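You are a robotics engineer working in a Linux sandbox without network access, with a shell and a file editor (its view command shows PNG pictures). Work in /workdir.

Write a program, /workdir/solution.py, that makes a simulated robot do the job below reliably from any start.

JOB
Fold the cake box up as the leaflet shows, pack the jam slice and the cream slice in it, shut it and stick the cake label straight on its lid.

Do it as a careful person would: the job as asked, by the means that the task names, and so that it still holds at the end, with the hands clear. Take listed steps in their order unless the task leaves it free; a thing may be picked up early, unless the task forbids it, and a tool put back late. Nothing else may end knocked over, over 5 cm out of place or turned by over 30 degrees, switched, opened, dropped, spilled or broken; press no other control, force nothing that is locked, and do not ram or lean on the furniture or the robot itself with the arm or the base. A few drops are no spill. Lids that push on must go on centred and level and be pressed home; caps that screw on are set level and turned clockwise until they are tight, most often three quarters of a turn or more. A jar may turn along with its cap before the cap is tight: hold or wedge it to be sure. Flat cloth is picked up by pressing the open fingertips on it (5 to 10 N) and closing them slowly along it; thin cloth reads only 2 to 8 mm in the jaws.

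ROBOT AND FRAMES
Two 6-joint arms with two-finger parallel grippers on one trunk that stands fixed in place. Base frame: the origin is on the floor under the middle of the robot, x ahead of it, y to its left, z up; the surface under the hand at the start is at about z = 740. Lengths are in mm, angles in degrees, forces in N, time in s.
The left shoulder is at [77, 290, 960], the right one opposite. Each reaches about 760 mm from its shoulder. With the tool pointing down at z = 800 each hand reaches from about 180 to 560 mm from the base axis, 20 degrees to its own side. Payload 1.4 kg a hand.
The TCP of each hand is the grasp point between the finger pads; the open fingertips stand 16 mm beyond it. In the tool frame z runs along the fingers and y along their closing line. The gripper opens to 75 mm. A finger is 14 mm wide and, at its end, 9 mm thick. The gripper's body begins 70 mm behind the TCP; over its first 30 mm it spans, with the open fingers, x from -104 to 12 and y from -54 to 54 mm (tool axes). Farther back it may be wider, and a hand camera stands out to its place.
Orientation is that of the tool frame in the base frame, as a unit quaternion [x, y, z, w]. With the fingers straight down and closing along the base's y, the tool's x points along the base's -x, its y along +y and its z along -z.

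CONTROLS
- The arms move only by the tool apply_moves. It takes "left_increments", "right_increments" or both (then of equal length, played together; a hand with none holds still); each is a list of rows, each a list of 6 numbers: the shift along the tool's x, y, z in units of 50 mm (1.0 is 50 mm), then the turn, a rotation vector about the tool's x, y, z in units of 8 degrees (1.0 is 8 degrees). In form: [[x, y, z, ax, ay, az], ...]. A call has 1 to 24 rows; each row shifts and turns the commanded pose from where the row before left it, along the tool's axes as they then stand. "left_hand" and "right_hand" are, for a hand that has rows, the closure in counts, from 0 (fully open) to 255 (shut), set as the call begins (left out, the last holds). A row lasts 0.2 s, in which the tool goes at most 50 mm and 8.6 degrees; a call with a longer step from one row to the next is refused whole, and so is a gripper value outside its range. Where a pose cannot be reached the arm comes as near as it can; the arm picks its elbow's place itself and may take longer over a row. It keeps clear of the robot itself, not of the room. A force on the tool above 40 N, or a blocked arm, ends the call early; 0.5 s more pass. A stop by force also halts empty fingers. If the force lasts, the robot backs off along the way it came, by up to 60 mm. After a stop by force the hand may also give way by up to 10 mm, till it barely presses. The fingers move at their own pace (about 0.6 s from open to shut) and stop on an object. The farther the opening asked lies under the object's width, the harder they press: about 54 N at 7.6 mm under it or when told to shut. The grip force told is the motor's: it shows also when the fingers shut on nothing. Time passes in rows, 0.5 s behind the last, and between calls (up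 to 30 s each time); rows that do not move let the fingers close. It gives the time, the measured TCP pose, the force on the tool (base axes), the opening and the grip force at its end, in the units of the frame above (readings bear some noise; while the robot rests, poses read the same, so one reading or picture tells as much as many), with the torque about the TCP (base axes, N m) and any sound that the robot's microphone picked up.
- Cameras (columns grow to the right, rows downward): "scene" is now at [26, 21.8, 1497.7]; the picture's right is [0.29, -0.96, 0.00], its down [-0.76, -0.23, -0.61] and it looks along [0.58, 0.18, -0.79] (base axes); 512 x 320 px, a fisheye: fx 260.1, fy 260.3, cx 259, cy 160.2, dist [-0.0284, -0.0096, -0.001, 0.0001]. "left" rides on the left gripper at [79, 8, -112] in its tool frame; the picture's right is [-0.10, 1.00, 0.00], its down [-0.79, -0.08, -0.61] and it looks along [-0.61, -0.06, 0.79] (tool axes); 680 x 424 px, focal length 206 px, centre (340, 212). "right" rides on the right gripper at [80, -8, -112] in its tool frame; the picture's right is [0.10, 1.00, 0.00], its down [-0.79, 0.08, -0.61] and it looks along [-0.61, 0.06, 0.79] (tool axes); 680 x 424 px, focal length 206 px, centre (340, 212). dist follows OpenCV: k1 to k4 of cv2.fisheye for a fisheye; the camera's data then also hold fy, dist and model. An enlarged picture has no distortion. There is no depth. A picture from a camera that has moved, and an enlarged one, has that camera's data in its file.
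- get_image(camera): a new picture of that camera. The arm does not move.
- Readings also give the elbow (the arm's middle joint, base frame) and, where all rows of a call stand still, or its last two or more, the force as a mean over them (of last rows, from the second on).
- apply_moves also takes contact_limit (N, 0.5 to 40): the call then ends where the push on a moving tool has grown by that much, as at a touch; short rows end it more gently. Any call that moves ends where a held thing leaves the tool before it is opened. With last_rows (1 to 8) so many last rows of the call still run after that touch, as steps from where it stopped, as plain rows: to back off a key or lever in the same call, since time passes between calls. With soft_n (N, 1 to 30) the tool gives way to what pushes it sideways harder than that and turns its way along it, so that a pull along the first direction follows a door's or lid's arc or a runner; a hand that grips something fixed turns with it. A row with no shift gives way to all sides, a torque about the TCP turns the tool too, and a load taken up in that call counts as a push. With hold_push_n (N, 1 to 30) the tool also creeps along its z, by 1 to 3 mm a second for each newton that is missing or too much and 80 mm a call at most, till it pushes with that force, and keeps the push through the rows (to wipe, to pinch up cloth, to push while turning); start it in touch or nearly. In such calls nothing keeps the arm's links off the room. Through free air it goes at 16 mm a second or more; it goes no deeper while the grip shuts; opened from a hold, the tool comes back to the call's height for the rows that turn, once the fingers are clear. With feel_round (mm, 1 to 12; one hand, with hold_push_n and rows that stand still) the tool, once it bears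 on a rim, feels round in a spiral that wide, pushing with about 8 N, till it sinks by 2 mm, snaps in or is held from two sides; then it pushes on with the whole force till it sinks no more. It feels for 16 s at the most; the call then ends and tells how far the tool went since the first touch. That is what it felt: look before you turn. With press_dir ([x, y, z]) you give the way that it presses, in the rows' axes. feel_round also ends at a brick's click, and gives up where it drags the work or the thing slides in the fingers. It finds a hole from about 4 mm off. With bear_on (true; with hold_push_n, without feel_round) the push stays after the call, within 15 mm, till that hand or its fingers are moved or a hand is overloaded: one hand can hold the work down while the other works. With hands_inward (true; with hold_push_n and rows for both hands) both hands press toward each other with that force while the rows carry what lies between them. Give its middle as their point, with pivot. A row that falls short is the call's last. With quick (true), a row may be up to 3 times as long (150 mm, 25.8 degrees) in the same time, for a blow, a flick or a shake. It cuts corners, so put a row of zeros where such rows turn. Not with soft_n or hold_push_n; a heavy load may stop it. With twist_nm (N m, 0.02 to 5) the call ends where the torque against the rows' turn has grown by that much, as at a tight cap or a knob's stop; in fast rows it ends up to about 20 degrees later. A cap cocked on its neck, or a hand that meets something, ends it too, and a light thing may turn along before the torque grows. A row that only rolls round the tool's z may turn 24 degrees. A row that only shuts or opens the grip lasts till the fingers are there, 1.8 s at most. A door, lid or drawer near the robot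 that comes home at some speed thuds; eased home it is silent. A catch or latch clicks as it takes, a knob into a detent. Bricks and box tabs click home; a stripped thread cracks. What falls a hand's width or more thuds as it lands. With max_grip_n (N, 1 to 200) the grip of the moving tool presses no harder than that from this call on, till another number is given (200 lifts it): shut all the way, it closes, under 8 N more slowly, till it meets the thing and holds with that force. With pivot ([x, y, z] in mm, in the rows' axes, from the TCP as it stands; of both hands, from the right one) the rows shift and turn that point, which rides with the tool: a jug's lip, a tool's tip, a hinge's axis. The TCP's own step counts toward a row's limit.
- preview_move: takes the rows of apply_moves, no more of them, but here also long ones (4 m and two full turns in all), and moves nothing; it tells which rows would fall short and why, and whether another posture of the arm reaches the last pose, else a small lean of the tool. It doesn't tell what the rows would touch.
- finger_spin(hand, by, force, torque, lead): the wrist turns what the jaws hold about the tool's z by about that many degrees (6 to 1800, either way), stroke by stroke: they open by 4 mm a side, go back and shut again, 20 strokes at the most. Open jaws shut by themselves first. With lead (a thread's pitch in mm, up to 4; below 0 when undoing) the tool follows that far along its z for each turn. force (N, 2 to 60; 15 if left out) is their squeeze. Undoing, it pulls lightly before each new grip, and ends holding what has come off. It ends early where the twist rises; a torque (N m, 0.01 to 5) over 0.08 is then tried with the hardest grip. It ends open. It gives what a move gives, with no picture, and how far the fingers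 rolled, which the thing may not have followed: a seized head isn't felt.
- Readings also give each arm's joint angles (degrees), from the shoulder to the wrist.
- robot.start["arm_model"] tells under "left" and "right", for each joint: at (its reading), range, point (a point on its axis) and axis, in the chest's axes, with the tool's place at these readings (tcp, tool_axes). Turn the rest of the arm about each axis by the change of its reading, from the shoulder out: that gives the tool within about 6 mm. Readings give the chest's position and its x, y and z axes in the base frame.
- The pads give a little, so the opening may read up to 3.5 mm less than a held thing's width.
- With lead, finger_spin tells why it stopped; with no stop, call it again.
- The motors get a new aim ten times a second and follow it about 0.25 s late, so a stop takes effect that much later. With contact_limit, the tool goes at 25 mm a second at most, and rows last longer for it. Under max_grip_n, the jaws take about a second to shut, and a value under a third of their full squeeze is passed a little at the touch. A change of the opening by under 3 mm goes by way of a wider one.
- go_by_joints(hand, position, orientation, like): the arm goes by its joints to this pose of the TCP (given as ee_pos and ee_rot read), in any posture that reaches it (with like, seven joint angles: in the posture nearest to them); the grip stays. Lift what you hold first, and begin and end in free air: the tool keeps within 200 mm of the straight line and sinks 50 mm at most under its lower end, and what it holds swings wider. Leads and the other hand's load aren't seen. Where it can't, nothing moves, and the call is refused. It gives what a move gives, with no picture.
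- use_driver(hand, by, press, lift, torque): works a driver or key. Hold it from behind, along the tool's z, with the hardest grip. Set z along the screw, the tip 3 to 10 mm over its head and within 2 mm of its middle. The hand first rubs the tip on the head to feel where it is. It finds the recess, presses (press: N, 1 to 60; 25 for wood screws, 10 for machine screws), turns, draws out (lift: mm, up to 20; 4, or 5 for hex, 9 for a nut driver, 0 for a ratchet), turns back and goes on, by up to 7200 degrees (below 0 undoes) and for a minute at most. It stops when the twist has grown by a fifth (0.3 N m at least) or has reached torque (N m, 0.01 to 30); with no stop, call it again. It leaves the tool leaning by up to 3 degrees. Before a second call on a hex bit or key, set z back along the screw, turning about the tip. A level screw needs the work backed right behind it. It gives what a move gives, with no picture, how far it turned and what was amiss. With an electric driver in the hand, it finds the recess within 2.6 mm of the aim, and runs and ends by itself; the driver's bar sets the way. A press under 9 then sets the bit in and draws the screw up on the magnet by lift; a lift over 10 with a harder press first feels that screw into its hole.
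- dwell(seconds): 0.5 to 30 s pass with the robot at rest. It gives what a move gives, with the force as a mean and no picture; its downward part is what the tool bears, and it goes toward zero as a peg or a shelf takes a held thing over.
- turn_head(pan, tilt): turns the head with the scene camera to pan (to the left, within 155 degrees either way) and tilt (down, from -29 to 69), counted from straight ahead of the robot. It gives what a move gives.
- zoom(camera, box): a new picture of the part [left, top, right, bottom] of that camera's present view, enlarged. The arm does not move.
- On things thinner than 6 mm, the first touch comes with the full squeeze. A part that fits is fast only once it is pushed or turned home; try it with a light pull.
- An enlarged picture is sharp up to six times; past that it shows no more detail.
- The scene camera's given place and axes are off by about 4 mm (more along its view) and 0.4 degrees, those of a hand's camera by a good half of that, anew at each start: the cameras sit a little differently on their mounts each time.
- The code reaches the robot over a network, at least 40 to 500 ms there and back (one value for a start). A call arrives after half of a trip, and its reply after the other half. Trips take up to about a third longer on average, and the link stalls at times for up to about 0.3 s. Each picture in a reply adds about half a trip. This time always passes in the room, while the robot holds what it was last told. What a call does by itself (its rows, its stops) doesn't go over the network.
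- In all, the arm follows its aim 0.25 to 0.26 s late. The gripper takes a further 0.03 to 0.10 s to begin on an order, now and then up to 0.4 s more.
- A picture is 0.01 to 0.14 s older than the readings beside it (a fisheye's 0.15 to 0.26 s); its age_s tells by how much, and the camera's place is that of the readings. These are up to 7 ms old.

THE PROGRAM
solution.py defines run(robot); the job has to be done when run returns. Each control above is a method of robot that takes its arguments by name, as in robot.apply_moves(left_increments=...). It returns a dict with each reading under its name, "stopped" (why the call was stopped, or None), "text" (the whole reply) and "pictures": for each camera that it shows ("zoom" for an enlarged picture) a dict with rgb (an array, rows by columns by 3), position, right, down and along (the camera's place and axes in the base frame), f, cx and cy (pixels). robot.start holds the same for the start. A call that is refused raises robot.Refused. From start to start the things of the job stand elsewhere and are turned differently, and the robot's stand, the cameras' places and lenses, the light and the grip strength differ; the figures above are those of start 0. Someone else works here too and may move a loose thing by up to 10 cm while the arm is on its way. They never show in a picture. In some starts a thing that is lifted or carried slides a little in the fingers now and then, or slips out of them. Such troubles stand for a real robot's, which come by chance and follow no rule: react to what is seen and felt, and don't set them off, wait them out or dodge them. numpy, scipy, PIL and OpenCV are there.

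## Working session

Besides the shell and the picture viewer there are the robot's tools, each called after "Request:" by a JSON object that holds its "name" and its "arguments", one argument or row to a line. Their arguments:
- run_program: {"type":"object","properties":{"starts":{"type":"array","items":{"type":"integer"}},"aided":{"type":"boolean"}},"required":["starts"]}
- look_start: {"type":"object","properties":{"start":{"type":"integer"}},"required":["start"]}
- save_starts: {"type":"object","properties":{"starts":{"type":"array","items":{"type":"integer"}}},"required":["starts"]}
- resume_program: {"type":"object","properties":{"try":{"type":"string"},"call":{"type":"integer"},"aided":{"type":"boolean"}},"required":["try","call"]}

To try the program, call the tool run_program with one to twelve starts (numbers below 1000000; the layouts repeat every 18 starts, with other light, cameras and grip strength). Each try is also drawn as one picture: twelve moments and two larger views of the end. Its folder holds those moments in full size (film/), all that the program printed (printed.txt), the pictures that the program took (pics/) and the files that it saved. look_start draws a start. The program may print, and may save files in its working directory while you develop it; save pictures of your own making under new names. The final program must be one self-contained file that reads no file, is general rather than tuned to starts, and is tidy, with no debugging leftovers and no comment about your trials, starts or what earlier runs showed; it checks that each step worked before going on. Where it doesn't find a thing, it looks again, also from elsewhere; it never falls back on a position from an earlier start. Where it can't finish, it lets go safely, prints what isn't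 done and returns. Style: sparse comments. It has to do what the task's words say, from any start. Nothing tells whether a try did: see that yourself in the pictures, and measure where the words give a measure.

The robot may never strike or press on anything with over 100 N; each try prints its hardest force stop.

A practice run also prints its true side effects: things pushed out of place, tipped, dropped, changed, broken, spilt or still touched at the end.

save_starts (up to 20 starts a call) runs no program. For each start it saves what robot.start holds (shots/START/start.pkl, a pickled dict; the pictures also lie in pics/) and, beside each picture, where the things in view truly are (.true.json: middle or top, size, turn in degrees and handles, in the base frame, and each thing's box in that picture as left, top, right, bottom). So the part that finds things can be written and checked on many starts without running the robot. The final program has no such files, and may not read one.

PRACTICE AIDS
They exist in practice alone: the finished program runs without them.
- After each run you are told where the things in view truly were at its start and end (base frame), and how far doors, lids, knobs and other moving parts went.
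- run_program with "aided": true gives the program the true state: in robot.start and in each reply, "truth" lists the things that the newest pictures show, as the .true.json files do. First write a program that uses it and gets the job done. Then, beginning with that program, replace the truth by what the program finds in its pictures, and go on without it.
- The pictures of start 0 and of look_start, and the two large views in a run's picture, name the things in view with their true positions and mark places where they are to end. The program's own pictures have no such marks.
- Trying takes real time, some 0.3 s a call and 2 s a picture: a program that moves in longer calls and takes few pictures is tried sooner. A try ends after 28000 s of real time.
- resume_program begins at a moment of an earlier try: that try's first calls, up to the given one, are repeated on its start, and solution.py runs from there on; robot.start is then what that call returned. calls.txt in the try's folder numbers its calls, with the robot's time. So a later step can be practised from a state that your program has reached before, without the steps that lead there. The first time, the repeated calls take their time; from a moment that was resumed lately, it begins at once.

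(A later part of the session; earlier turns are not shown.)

```bash
cd /workdir; ls; ls dev
```

```text
__pycache__
dev
mk.sh
mont.py
pics
res.sh
runs
shots
solution.py
start0
v.sh
cal.py
cal1.py
cal2.py
card.py
coll1.py
coll2.py
coll3.py
coll4.py
coll5.py
collD.pkl
collM.pkl
collS.pkl
collx.npy
deck1.py
e1.py
e10.py
e11.py
e12.py
e13.py
e14.py
e15.py
e16.py
e17.py
e18.py
e19.py
e2.py
e20.py
e21.py
e22.py
e23.py
e24.py
e25.py
e26.py
e27.py
e28.py
e29.py
e3.py
e30.py
e31.py
e32.py
e33.py
e34.py
e35.py
e36.py
e37.py
e38.py
e39.py
e4.py
e40.py
e41.py
e5.py
e6.py
e7.py
e8.py
e9.py
fake.py
geo.py
geo2.py
ha.py
hl.py
hs.py
kin.py
kp.py
kp2.py
label0.py
lay.py
lib0.py
lib1.py
lib2.py
lid.py
rect.py
s1.py
s2.py
s3.py
sup.py
t_hold.py
vis0.py
x0.py
x1.py
x2.py
x3.py
x4.py
```

```bash
cd /workdir; cat dev/lib2.py dev/card.py
```

```text
import numpy as np, cv2, time, pickle, re
from scipy.spatial.transform import Rotation as Rot
np.set_printoptions(precision=1, suppress=True, linewidth=200)
RESUME=None
HANDS=('left','right')
def V(*a): return np.array(a,float)
def norm(v): return float(np.sqrt(np.dot(v,v)))
def unit(v):
    v=np.asarray(v,float); return v/norm(v)
def cross(a,b): return np.array([a[1]*b[2]-a[2]*b[1],a[2]*b[0]-a[0]*b[2],a[0]*b[1]-a[1]*b[0]])
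def expm(w): return cv2.Rodrigues(np.radians(np.asarray(w,float)))[0]
def logm(R): return np.degrees(Rot.from_matrix(R).as_rotvec())
def rot(axis,deg): return expm(unit(axis)*deg)
def sind(a): return np.sin(np.radians(a))
def cosd(a): return np.cos(np.radians(a))
X,Y,Z=np.eye(3)
DOWN=np.diag([-1.,1,-1])
def frame(z,x):
    z=unit(z); x=unit(np.asarray(x,float)-z*np.dot(x,z)); return np.column_stack([x,cross(z,x),z])
def tip(p,R,off=(0,0,16),F=None): return (np.asarray(p,float)-R@V(*off),R,F,off)
JP=V([60,300,919],[80,300,960],[80,300,1224],[325,300,1284],[364.5,300,1210],[325,300,1174.7])
JA=V([0,0,-1],[0,1,0],[0,1,0],[0,1,0],[1,0,0],[0,0,1])
Q0=V(0,0,90,90,90,0); QLO=V(-148,-88,2,-88,2,-118); QHI=V(173,118,175,88,178,118)
KP=V(80,80,80,10,10,10)
def fk(h,q):
    m=V(1,1 if h=='left' else -1,1); pts=np.vstack([JP,(281,300,1043.7)])*m; ax=JA*(m if h=='left' else -m); R=DOWN
    for j in range(6):
        Q=expm(ax[j]*(q[j]-Q0[j])); o=pts[j].copy()
        pts[j:]=(pts[j:]-o)@Q.T+o; ax[j:]=ax[j:]@Q.T; R=Q@R
    p=pts[6]
    return p,R,np.vstack([np.cross(ax,p-pts[:6]).T,ax.T]),pts[:6]
def ik(h,p,R,q=None):
    q=V(10,35,90,50,90,10) if q is None else np.array(q,float)
    for _ in range(40):
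        p0,R0,J,_=fk(h,q); e=np.r_[p-p0,200*np.radians(logm(R@R0.T))]; J[3:]*=200
        if np.abs(e).max()<.02: break
        d=np.degrees(np.linalg.solve(J.T@J+4*np.eye(6),J.T@e)); q=np.clip(q+d*min(1,20/np.abs(d).max()),QLO,QHI)
    return q,norm(e)
def joints(r,h): return np.delete(V(*r[h+'_joint angles']),2)
def proj(c,P):
    d=np.asarray(P,float)-c['position']; x,y,z=d@c['right'],d@c['down'],d@c['along']
    if c.get('model')=='fisheye':
        r=np.hypot(x,y)+1e-9; t=np.arctan2(r,z); k=c['dist']; td=t*(1+k[0]*t**2+k[1]*t**4+k[2]*t**6+k[3]*t**8)
        return np.stack([c['cx']+c['f']*td*x/r,c['cy']+c['fy']*td*y/r],-1)
    return np.stack([c['cx']+c['f']*x/z,c['cy']+c['f']*y/z],-1)
STD=('clock','left_','right_','chest','head pan','left joints','right joints')
class Bot:
    strict=True
    def __init__(s,robot):
        s.r=robot; s.last=s.reply=robot.start; s.n=0; s.log={}; s.mem={}; s.hist=[]
        s.off={h:np.zeros(6) for h in HANDS}
        s.cmd={h:s.read(h) for h in HANDS}; s.aim=dict(s.cmd)
        if RESUME:
            s.n,s.log=RESUME[0],pickle.loads(bytes.fromhex(RESUME[1])); s.cmd,s.aim,s.off,s.mem=pickle.loads(s.log[s.n])
    def call(s,name,**kw):
        r=getattr(s.r,name)(**kw); s.n+=1
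        if 'left_ee_pos' in r: s.last=r
        s.reply=r
        ex=[l for l in r['text'].split('\n') if not l.startswith(STD) and l!='taken' and 'times; it has' not in l]
        if 'commanded pose is now the measured' in r['text']: s.cmd={h:s.read(h) for h in HANDS}
        elif 'out of reach' in r['text']: s.cmd.update({h:s.read(h) for h in HANDS if h+'_increments' in kw})
        ex=[l[:200] for l in ex if not l.startswith('stops so far')]
        if ex: print(f'  [{s.n}]',ex)
        s.hist.append((s.n,name,kw,dict(s.cmd),{k:v for k,v in r.items() if k not in('pictures',)},{k:{a:b for a,b in v.items() if a!='rgb'} for k,v in r.get('pictures',{}).items()}))
        s.save()
        return r
    def dump(s):
        pickle.dump(s.hist,open('hist.pkl','wb')); pickle.dump(s.log,open('state.pkl','wb'))
    def save(s):
        s.log[s.n]=pickle.dumps((s.cmd,s.aim,s.off,s.mem))
    def read(s,h):
        return np.array(s.last[h+'_ee_pos']),Rot.from_quat(s.last[h+'_ee_rot']).as_matrix()
    def q(s,h): return joints(s.last,h)
    def shift(s,h,sign,p,R,F=None,off=(0,0,16)):
        q,_=ik(h,p,R,s.q(h)); a,A,J,_=fk(h,q); dq=sign*s.off[h]
        if F is not None: dq=dq+np.degrees(J.T@np.r_[F,cross(R@V(*off),F)]/1000/KP)
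        b,B=fk(h,q+dq)[:2]
        return p+b-a,B@A.T@R
    def pose(s,h): return s.shift(h,1,*s.read(h))
    def at(s,h,off=(0,0,16)):
        p,R=s.pose(h); return p+R@V(*off)
    def path(s,left=None,right=None,step=48,turn=8.5,hold=0,raw=False,**kw):
        """way points per hand; a bare number among them sets the length of the rows from there on"""
        T={}; pace={}
        for h,way in zip(HANDS,(left,right)):
            for w in way or ():
                if np.isscalar(w): pace[len(T.get(h,()))]=w
                else: T.setdefault(h,[]).append(w)
        if not raw:
            if hasattr(type(s.r),'physical'): s.r.physical(s.aim,T,kw)
            for h,t in T.items(): s.aim[h]=t[-1]
            T={h:[s.shift(h,-1,*w) for w in t] for h,t in T.items()}
        poses={h:[s.cmd[h]] for h in T}
        for k in range(max(map(len,T.values()))):
            step=pace.get(k,step); legs={h:(*poses[h][-1],*t[min(k,len(t)-1)]) for h,t in T.items()}
            n=int(max(max(norm(p-p0)/step,norm(logm(R0.T@R))/turn) for p0,R0,p,R in legs.values()))+1
            for h,(p0,R0,p,R) in legs.items(): poses[h]+=[(p0+(p-p0)*i/n,R0@expm(logm(R0.T@R)*i/n)) for i in range(1,n+1)]
        poses={h:t+t[-1:]*hold for h,t in poses.items()}; N=len(poses[h])-1
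        for i in range(0,N,24):
            part={h:t[i:i+25] for h,t in poses.items()}; s.cmd.update({h:t[-1] for h,t in part.items()}); before=dict(s.cmd)
            r=s.call('apply_moves',**{h+'_increments':[[*map(float,R0.T@(p-p0)/50),*map(float,logm(R0.T@R)/8)] for (p0,R0),(p,R) in zip(t,t[1:])] for h,t in part.items()},**kw)
            if 'left the tool' in r['text']:
                done=i+int(re.search(r'row (\d+)',r['text'])[1])
                return s.path(**{h:poses[h][min(done,N):] if h in T else [before[h]] for h in HANDS},raw=True,**kw)
            if r['stopped'] or 'out of reach' in r['text']: raise RuntimeError('cut short')
        return s.last
    def move(s,left=None,right=None,**kw):
        return s.path(None if left is None else [left],None if right is None else [right],**kw)
    def still(s,hands,n=1,**kw):
        return s.call('apply_moves',**{h+'_increments':[[0.]*6]*n for h in hands},**kw)
    def grip(s,h,gap,n=1,**kw):
        return s.still([h],n,**{h+'_hand':int(round(np.clip(255*(1-gap/75),0,255)))},**kw)
    def settle(s,*hands,n=2,tol=.7):
        for _ in range(n):
            T={}
            for h in hands:
                p,R=s.pose(h); dp=s.aim[h][0]-p; w=logm(s.aim[h][1]@R.T)
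                if norm(dp)>tol or norm(w)>tol: T[h]=(s.cmd[h][0]+dp,expm(w)@s.cmd[h][1])
            if not T: break
            s.move(**T,raw=True)
    def expect(s,*touch,**A): s.mem.setdefault('A',{}).update(A); s.mem['touch']=touch
    def local(s,p): return s.mem['B'].T@(p-s.mem['O']) if 'O' in s.mem else p
    def show(s,tag='',hands=HANDS,off=(0,0,16)):
        for h in hands:
            p,R=s.read(h); pc,Rc=s.cmd[h]; B=s.mem.get('B',np.eye(3)); Rt=B.T@s.pose(h)[1]
            print(f'[{s.n}]',tag,h[0],s.local(s.at(h,off)),'lean',np.degrees(np.arctan2(-Rt[:2,2],-Rt[2,2])),'err',B.T@(p-pc),B.T@logm(R@Rc.T),'F',B.T@V(*s.last[h+'_force']),'q',np.round(s.q(h)).astype(int),'gap',s.last[h+'_finger_gap'],s.last[h+'_gripper_force'])
    def pic(s,cam): return s.call('get_image',camera=cam)['pictures'][cam]
    def zoom(s,cam,c,P,half):
        u,v=proj(c,P); H,W=c['rgb'].shape[:2]
        u=np.clip(u,half,W-half); v=np.clip(v,half,H-half)
        return s.call('zoom',camera=cam,box=[int(u-half),int(v-half),int(u+half),int(v+half)])['pictures']['zoom']
    def truth(s):
        return {t['name'].replace('cake box ',''):t for t in s.reply.get('truth',[])}
    def angles(s,tag=''):
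        T=s.truth(); b=T.get('cake box',{})
        print(f'[{s.n}]',tag,b.get('centre'),b.get('yaw'),b.get('tilt'),{''.join(w[0] for w in n.split()):int(t['now']) for n,t in sorted(T.items()) if 'now' in t})
def run(robot):
    b=Bot(robot)
    try: main(b)
    finally: b.dump()
def mirror(half): return half+[(-u,v) for u,v in half[::-1]]
def panel_table():
    notch=[(10.5*sind(a),-98+10.5*cosd(a)) for a in(0,45,90)]
    corner=[(51.3+22*cosd(a),212.1+22*sind(a)) for a in(0,30,60,90)]
    ear=[(83.3,48.6),(121,48.6),(125.2,53),(125.2,81),(100,95.5),(83.3,97)]
    wing=[(77.3,100.5),(84,101.6),(90.7,104.1),(100.7,111.6),(121.4,138.3),(121.4,167.8),(77.3,182.6)]
    T={'base':(None,None,None,mirror([(85.6,-46),(85.6,46)])),
       'fw':('base',(0,-46),(0,-1),mirror(notch+[(83.3,-98),(83.3,-46)])),
       'bw':('base',(0,46),(0,1),mirror([(83.3,46),(83.3,98)])),
       'l':('bw',(0,98),(0,1),mirror([(77.3,98),(77.3,187.6)])),
       'tf':('l',(0,187.6),(0,1),mirror([(73.3,187.6)]+corner))}
    for n,s in(('r',1),('l',-1)):
        for name,parent,u,poly in(('fe','fw',83.3,[(u,-v) for u,v in ear]),('be','bw',83.3,ear),('lw','l',77.3,wing),
                ('ow','base',85.6,[(85.6,-47),(137.9,-47),(137.9,47),(85.6,47)]),
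                ('wt',n+'ow',137.9,[(137.9,-44.2),(142.6,-44),(142.6,44),(137.9,44.2)]),
                ('iw',n+'wt',142.6,[(142.6,-44),(193.3,-41.2),(193.3,41.2),(142.6,44)])):
            T[n+name]=(parent,(s*u,0),(s,0),[(s*a,c) for a,c in poly])
    return T
PANELS=panel_table()
def fold(A):
    """turn and shift of every panel in the box's frame, for the hinge angles A"""
    F={}
    for name,(parent,at,out,_) in PANELS.items():
        if parent is None: F[name]=(np.eye(3),Z*.75); continue
        R,t=F[parent]; Q=expm(V(out[1],-out[0],0)*A.get(name,0)); h=V(*at,0); F[name]=(R@Q,t+R@(h-Q@h))
    return F
```

```bash
cd /workdir; cat dev/s1.py
```

```text
SIDE={'right':1,'left':-1}; OTHER={'left':'right','right':'left'}
def where(b):
    t=b.truth()['cake box']; O=V(*t['centre'][:2],740)
    if 'd' not in b.mem: b.mem['d']=(b.mem['O']-O,b.mem['B']@rot(Z,-t['yaw']))
    O=O+b.mem['d'][0]; B=b.mem['d'][1]@rot(Z,t['yaw']); b.mem.update(O=O,B=B)
    return O,B,lambda u,v,z:O+B@V(u,v,z)
def ang(b,*names):
    T={''.join(w[0] for w in n.split()):t['now'] for n,t in b.truth().items() if 'now' in t}
    K=b.mem.setdefault('ang',{}); K.update(T)
    return [K.get(n,0)+(0 if n in T else .001) for n in names]
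def load(b,h,I=(0,0,16)):
    q=ik(h,*b.read(h),b.q(h))[0]; qc=ik(h,*b.cmd[h],q)[0]; p,R,J,_=fk(h,q); w=np.linalg.solve(J.T,KP*np.radians(qc-q)*1000)
    return w[:3],w[3:]-cross(R@V(*I),w[:3])
def st(b,t,h,I,*names):
    c=b.truth().get('cake box',{}); print(b.n,int(b.last['clock']),t,*[f'{n}={a:.0f}'+'?'*(abs(a*10-round(a*10))>.005) for n,a in zip(names,ang(b,*names))],'|',*[int(x) for x in c.get('centre',())[:2]],c.get('yaw'),c.get('tilt') or '',np.round(b.local(b.at(h,I))).astype(int),np.round(b.mem['B'].T@load(b,h,I)[0]).astype(int))
def cnt(gap): return int(round(255*(1-gap/75)))
def go(b,h,*way,gap=None,**kw):
    if gap is not None: kw[h+'_hand']=cnt(gap)
    return b.path(**{h:way},**kw)
def park(b,*hs): b.move(**{h:(V(260,-SIDE[h]*300,930),DOWN) for h in hs})
def pin(b,h,P,R,N,I):
    go(b,h,tip(P+Z*70,R,I),35,tip(P+Z*6,R,I),gap=0); b.settle(h,n=1)
    go(b,h,15,tip(P,R,I,-Z*4),tip(P,R,I,-Z*N)); b.mem['pin',h]=(P,R,I)
def unpin(b,h,up=80):
    P,R,I=b.mem['pin',h]; go(b,h,25,tip(P,R,I,-Z*3),tip(P+Z*8,R,I),45,tip(P+Z*up,R,I))
def arcfn(H,o,cam):
    R0=frame(-Z,cam); ax=cross(Z,o); I=(0,-8*np.sign(R0[:,1]@o),16)
    def f(a,r,dz=0,lean=-3,P=0,N=0,F=0):
        d=o*cosd(a)+Z*sind(a); n=Z*cosd(a)-o*sind(a)
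        return tip(H+d*r+Z*dz,rot(ax,lean)@R0,I,-d*P-Z*N+n*F)
    f.I=I
    return f
def lift(b,h,f,L,top=45,P=5):
    go(b,h,f(0,L+8,65),35,f(0,L+8,5),gap=0); b.settle(h)
    go(b,h,8,f(0,L+8,0,-3,0,5),f(0,L,0,-3,3,5),*[f(0,L,0,-3,P+1,4)]*2,5,*[f(a,L,0,-3,P) for a in(6,12,20,30,45) if a<=top])
def shift_slice(b,name,to,yaw2,h='left'):
    t=b.truth()[name]; P=V(*t['centre'][:2],745)+b.mem.get('d',[0])[0]; yaw=(t['yaw']+135)%180-135
    R=rot(Z,yaw)@DOWN; R2=rot(Z,yaw2)@DOWN; Q=V(*to,745)
    go(b,h,tip(P+Z*70,R),tip(P+Z*30,R),gap=75); b.settle(h,n=1); go(b,h,15,tip(P,R)); b.grip(h,0,1,max_grip_n=8)
    go(b,h,35,tip(P+Z*50,R),tip(Q+Z*50,R2),tip(Q+Z*8,R2),tip(Q,R2),hold=1); b.grip(h,75,1,max_grip_n=200); go(b,h,tip(Q+Z*80,R2))
def sideflap(b,h,v=-18):
    O,B,W=where(b); U,Vv=B[:,0],B[:,1]; s=SIDE[h]; g=OTHER[h]; nm=[h[0]+n for n in('ow','wt','iw')]; b.expect(*nm)
    b.move(**{h:tip(W(s*215,v,110),frame(-Z,-Vv)),g:tip(W(s*20,v,110),rot(Vv,-s*30)@frame(-Z,-Vv))})
    pin(b,g,W(s*100,v,1.5),rot(Vv,-s*48)@frame(-Z,-Vv),11,(0,8*s,16))
    f=arcfn(W(s*138,v,0),s*U,-Vv); lift(b,h,f,55.3,top=20)
    go(b,h,8,*[f(*p) for p in((32,55,-3,0,3,0,1),(42,55,-3,0,2,0,1),(42,52,0,30,1,0,1),(42,48,0,50,1,0,2),(42,34,0,50,3,0,3),(45,21,0,50,4,0,4),(60,20,0,50,1,0,5))]); st(b,60,h,f.I,*nm)
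    go(b,h,8,*[f(*p) for p in((80,20,0,48,0,0,5),(100,22,0,45,0,0,5),(120,24,0,42,0,0,5),(140,25,0,42,0,0,5),(155,25,0,42,0,0,6))]); st(b,155,h,f.I,*nm)
    go(b,h,15,f(140,28,0,42),f(110,32,0,38),f(70,45,0,30),30,f(65,90,0,20)); b.expect(**{nm[1]:78,nm[2]:4}); unpin(b,g); st(b,'flap',h,f.I,*nm)
def wing(b,h,v=148,top=161,r=34):
    O,B,W=where(b); U,Vv=B[:,0],B[:,1]; s=SIDE[h]; g=OTHER[h]; nm=(h[0]+'lw','l'); b.expect(nm[0]); R=rot(Vv,-s*35)@rot(U,12)@frame(-Z,-Vv); f=arcfn(W(s*77.3,v,0),s*U,-Vv)
    b.move(**{h:f(0,52,70),g:tip(W(-s*5,v-25,80),R)})
    pin(b,g,W(s*4,v-25,1.5),R,12,(0,8*s,16)); lift(b,h,f,44.1,P=5)
    go(b,h,8,*[f(*p) for p in((60,44,-3,0,3,0,1),(75,44,-8,8,1,0,2),(95,r,0,20,1,0,2),(120,r,0,30,0,0,2),(145,r,0,33,0,0,3),(top-3,r,2,33,0,3))]); st(b,top,h,f.I,*nm)
    N=3
    for _ in range(4):
        e=b.at(h,f.I)[2]-O[2]-1.5-r*sind(top)
        if e<1: break
        N+=1+.3*e; go(b,h,8,f(top-3,r,2,33,0,N),hold=1); st(b,N,h,f.I,*nm)
    go(b,h,15,f(130,r,0,30),f(85,r+3,0,20),30,f(75,75,0,10)); b.expect(**{nm[0]:90}); unpin(b,g); st(b,'wing',h,f.I,*nm)
def carry(b,h,s,O2,yaw2,n=8):
    O,B,W=where(b); yaw=np.degrees(np.arctan2(B[1,0],B[0,0])); L=frame(-Z,-Y); G=V(s*141,0,28); b.expect('riw','liw')
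    def f(t,dz=0):
        Bt=rot(Z,yaw+(yaw2-yaw)*t); return tip(O+(V(*O2,740)-O)*t+Bt@G+Z*dz,Bt@L)
    go(b,h,f(0,44),f(0,32),gap=45); b.settle(h,n=1); go(b,h,15,f(0)); b.grip(h,0,1,max_grip_n=20); b.mem.update(O=V(*O2,740),B=rot(Z,yaw2)); b.expect(*PANELS)
    go(b,h,35,*[f(t/n) for t in range(1,n+1)],turn=7,hold=1); b.grip(h,45,1,max_grip_n=200); b.expect(); go(b,h,f(1,55)); st(b,'carried',h,(0,0,16))
def front(b,redo=False):
    O,B,W=where(b); U,Vv=B[:,0],B[:,1]; h='right'; nm=('fw','lfe','rfe'); f=arcfn(W(-22,-46,0),-Vv,-U); R=rot(U,-35)@frame(-Z,-U); b.expect('fw')
    b.move(left=tip(W(-22,40,100),R),right=f(60,90,0,10) if redo else f(0,60,90))
    pin(b,'left',W(-22,26,1.5),R,16,(0,8,16))
    if redo: go(b,h,f(60,42,0,20))
    else: lift(b,h,f,52,P=7); go(b,h,8,f(60,52,-3,0,4,0,1),f(75,52,-8,8,2,0,3))
    go(b,h,8,*[f(*p) for p in((95,40,0,20,1,0,5),(120,40,0,30,0,0,6),(145,40,0,33,0,0,7),(170,40,2,33,0,8),(170,40,2,33,0,14))],hold=2); st(b,168,h,f.I,*nm)
    go(b,h,15,f(160,40,2,33,0,5),f(130,40,0,30),f(85,42,0,20),30,f(75,80,0,10)); b.expect(fw=95,lfe=-41,rfe=-41); unpin(b,'left'); st(b,'front',h,f.I,*nm)
def back(b):
    O,B,W=where(b); U,Vv=B[:,0],B[:,1]; nm=('fw','bw','l','tf','rbe'); h='left'; I=(0,0,16)
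    g=arcfn(W(-22,187.6,0),Vv,-U); R=lambda lean:rot(U,lean)@frame(-Z,-U); b.expect('tf')
    b.move(left=g(0,55,65),right=tip(W(-22,-10,85),R(20)))
    pin(b,'right',W(-22,138,1.5),R(35),16,(0,-8,16)); lift(b,h,g,46.4,P=7)
    go(b,h,8,*[g(*p) for p in((60,46,-2,0,4,0,1),(75,46,-6,8,2,0,3),(95,37,0,20,1,0,5),(110,35,0,30,0,0,6))]); st(b,110,h,g.I,*nm)
    go(b,h,12,g(80,38,0,25),g(45,44,0,25),25,g(40,80,5,25)); unpin(b,'right'); b.expect(tf=58)
    pin(b,'right',W(-22,6,1.5),R(23),16,(0,-8,16)); b.expect('tf','l')
    def z(be,th,ps,P=0,Ft=0,d=22):
        e=lambda a:Vv*cosd(a)+Z*sind(a)
        return tip(W(-22,46,.7)+52*e(be)+89.6*e(th)+d*e(ps),R(ps-90),F=-P*e(th)+Ft*e(th+90))
    go(b,h,z(0,0,58,d=62),gap=24); b.settle(h,n=1); go(b,h,15,z(0,0,58)); b.grip(h,0,1,max_grip_n=35); st(b,'grip',h,I,*nm)
    for way in(((15,22,55,-2,1),(35,47,65,-2,1),(55,68,74,-2,1),(68,80,80,-1,1)),((55,55,72,-1,0),(35,20,58,0,-1),(30,0,50,3,-1),(45,-5,50,6)),((65,0,55,6),(90,3,60,7),(112,0,60,9,-1)),((112,35,72,6),(115,66,78,10))):
        go(b,h,18,*[z(*p) for p in way],turn=7); st(b,way[-1],h,I,*nm)
    unpin(b,'right',40); go(b,'right',tip(W(-22,-70,110),R(23)))
    for way in(((135,74,82,12),(155,78,84,13)),((170,80,84,18),)):
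        go(b,h,14,*[z(*p) for p in way],turn=7,hold=2); st(b,way[-1],h,I,*nm)
    go(b,h,18,z(155,78,84,8),z(135,72,86,4),z(112,55,88,1),z(92,32,92),z(90,25,98),turn=7); b.grip(h,30,1,max_grip_n=200); go(b,h,z(90,28,92,d=65)); b.expect(bw=90,l=-58,tf=56,lbe=-41,rbe=-41); st(b,'back',h,I,*nm)
def holder(b,h,u=30,v=-8,lean=24,N=11):
    O,B,W=where(b); U,Vv=B[:,0],B[:,1]; s=SIDE[h]; b.expect()
    pin(b,h,W(s*u,v,1.5),rot(Vv,s*lean)@rot(U,21)@frame(-Z,-Vv),N,(0,-8*s,16))
def clamp(b,h,u=141,z=24,gap=30,v=-8,N=3,lean=10):
    O,B,W=where(b); U,Vv=B[:,0],B[:,1]; s=SIDE[h]; R=rot(U,15)@frame(-Z,-Vv); P=W(s*u,v,z); b.expect(h[0]+'iw',h[0]+'ow',h[0]+'wt')
    go(b,h,tip(P+Z*65,R),tip(P+Z*36,R),gap=gap); b.settle(h,n=1); go(b,h,15,tip(P,R))
    b.grip(h,0,1,max_grip_n=25); Q=rot(Vv,s*lean); go(b,h,tip(P-Z*z+Q@Z*z,Q@R,F=-Z*N)); b.mem['clamp',h]=(P,R,gap)
def unclamp(b,h):
    P,R,gap=b.mem['clamp',h]; b.expect(h[0]+'iw',h[0]+'ow',h[0]+'wt'); go(b,h,tip(P,R)); b.grip(h,gap,1,max_grip_n=200); go(b,h,tip(P+Z*70,R))
def ear(b,h,t,top=152,a0=-38):
    O,B,W=where(b); U,Vv=B[:,0],B[:,1]; s=SIDE[h]; nm=('fw',h[0]+'fe') if t<0 else('bw',h[0]+'be',h[0]+'lw','l'); I=(0,0,16)
    def e(a,up=0,yaw=None,r=33,z=26,N=0,lean=28):
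        P=W(s*83.3,t*46,z+.7)+(s*U*cosd(a)-t*Vv*sind(a))*r
        y=a if yaw is None else yaw; o=s*U*cosd(y)-t*Vv*sind(y); R=rot(cross(Z,o),lean if t>0 else -11)@frame(-Z,t*o)
        return tip(P-R[:,2]*up,R,F=-Z*N)
    k,gap=(dict(yaw=20,r=34),46) if t<0 else(dict(yaw=-10,lean=33,r=33),38); b.expect(**{nm[0]:92,nm[1]:a0})
    go(b,h,e(a0,up=65,**k),e(a0,up=32,**k),gap=gap); b.settle(h,n=1); go(b,h,15,e(a0,**k)); b.expect(*nm[:2]); st(b,'at',h,I,*nm)
    if t<0: go(b,h,10,e(a0/2,yaw=20),e(20),gap=26)
    else: go(b,h,10,e(a0/2,yaw=-6),e(0),e(12),gap=20)
    b.grip(h,0,1,max_grip_n=8); st(b,'grip',h,I,*nm)
    go(b,h,12,*[e(a,N=1.5) for a in(45,90,120,top)]); st(b,top,h,I,*nm); go(b,h,15,e(120),e(88))
    b.grip(h,24,1,max_grip_n=200); b.expect(*nm[:2],**{nm[0]:90,nm[1]:82}); go(b,h,20,e(86,up=60)); st(b,'ear',h,I,*nm)
def side(b,h,held=False,then=None):
    O,B,W=where(b); U,Vv=B[:,0],B[:,1]; s=SIDE[h]; nm=('fw','bw')+tuple(h[0]+n for n in('fe','be','ow','wt','iw'))
    def f(u,z,lean,gap,P=0,N=0): return tip(W(s*u,-4,z),rot(Vv,s*lean)@rot(U,22)@frame(-Z,-Vv),(0,-s*gap/2,16),-s*U*P-Z*N)
    I=(0,-s*37.5,16); b.expect(*nm[4:])
    def p(al,lean,up=0):
        Q=rot(Vv,-s*lean); return tip(W(s*(85.6+53*cosd(al)),-8,53*sind(al))+Q@Z*(24+up),Q@rot(U,15)@frame(-Z,-Vv))
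    if not held:
        go(b,h,p(0,-6,65),p(0,-6,36),gap=30); b.settle(h,n=1); go(b,h,15,p(0,-6)); b.grip(h,0,1,max_grip_n=25)
    b.expect(*nm[2:]); go(b,h,12,p(0,0),p(20,5),p(40,10),p(58,12)); st(b,'pull',h,(0,0,16),*nm); go(b,h,15,p(40,12),p(25,12)); b.grip(h,30,1,max_grip_n=200)
    go(b,h,25,p(25,0,25),f(172,75,0,75)); go(b,h,25,f(170,50,0,75),gap=75)
    if then: then(); O,B,W=where(b); U,Vv=B[:,0],B[:,1]; b.expect(*nm[2:])
    go(b,h,25,f(150,8,0,75)); st(b,'free',h,I,*nm)
    def a(al,P): return f(86.3+52.3*cosd(al),52.3*sind(al)-11,0,75,P,-1)
    go(b,h,7,a(22,0),a(22,4),a(40,4),a(58,3),a(75,2)); st(b,75,h,I,*nm)
    go(b,h,8,f(92,42,0,75,1),f(88,42,20,75),f(88,43,45,75)); st(b,'tilt',h,I,*nm)
    go(b,h,f(88,43,45,40),gap=40,hold=1); go(b,h,8,f(88,40,0,40,0,1),f(88,26,0,40,0,2),f(88,3,0,40,0,4),hold=1); st(b,'down',h,(0,-s*20,16),*nm); n0=b.n
    for gap in(28,18,11):
        go(b,h,4,f(87,3,0,gap,0,2),gap=gap,hold=2); st(b,gap,h,(0,-s*gap/2,16),*nm)
    for force in(5,8,3):
        if any('click' in e[4]['text'] for e in b.hist if e[0]>n0): break
        go(b,h,5,f(87,13,0,11),gap=11); b.grip(h,0,1,max_grip_n=force); st(b,'pinch',h,(0,-s*3,16),*nm); print('   gap',b.last[h+'_finger_gap'],b.last[h+'_gripper_force'])
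        go(b,h,4,f(86.5,3,0,6,0,8+force),hold=6); st(b,'slide',h,(0,-s*3,16),*nm); go(b,h,f(86.5,3,0,6,0,1))
    b.grip(h,18,1,max_grip_n=200); b.expect(*nm[2:],**{n:90 for n in nm[2:]}); go(b,h,20,f(92,40,0,18),40,f(92,90,0,18)); st(b,'side',h,I,*nm)
def aside(b,h): go(b,h,(V(320,-SIDE[h]*230,900),DOWN))
```

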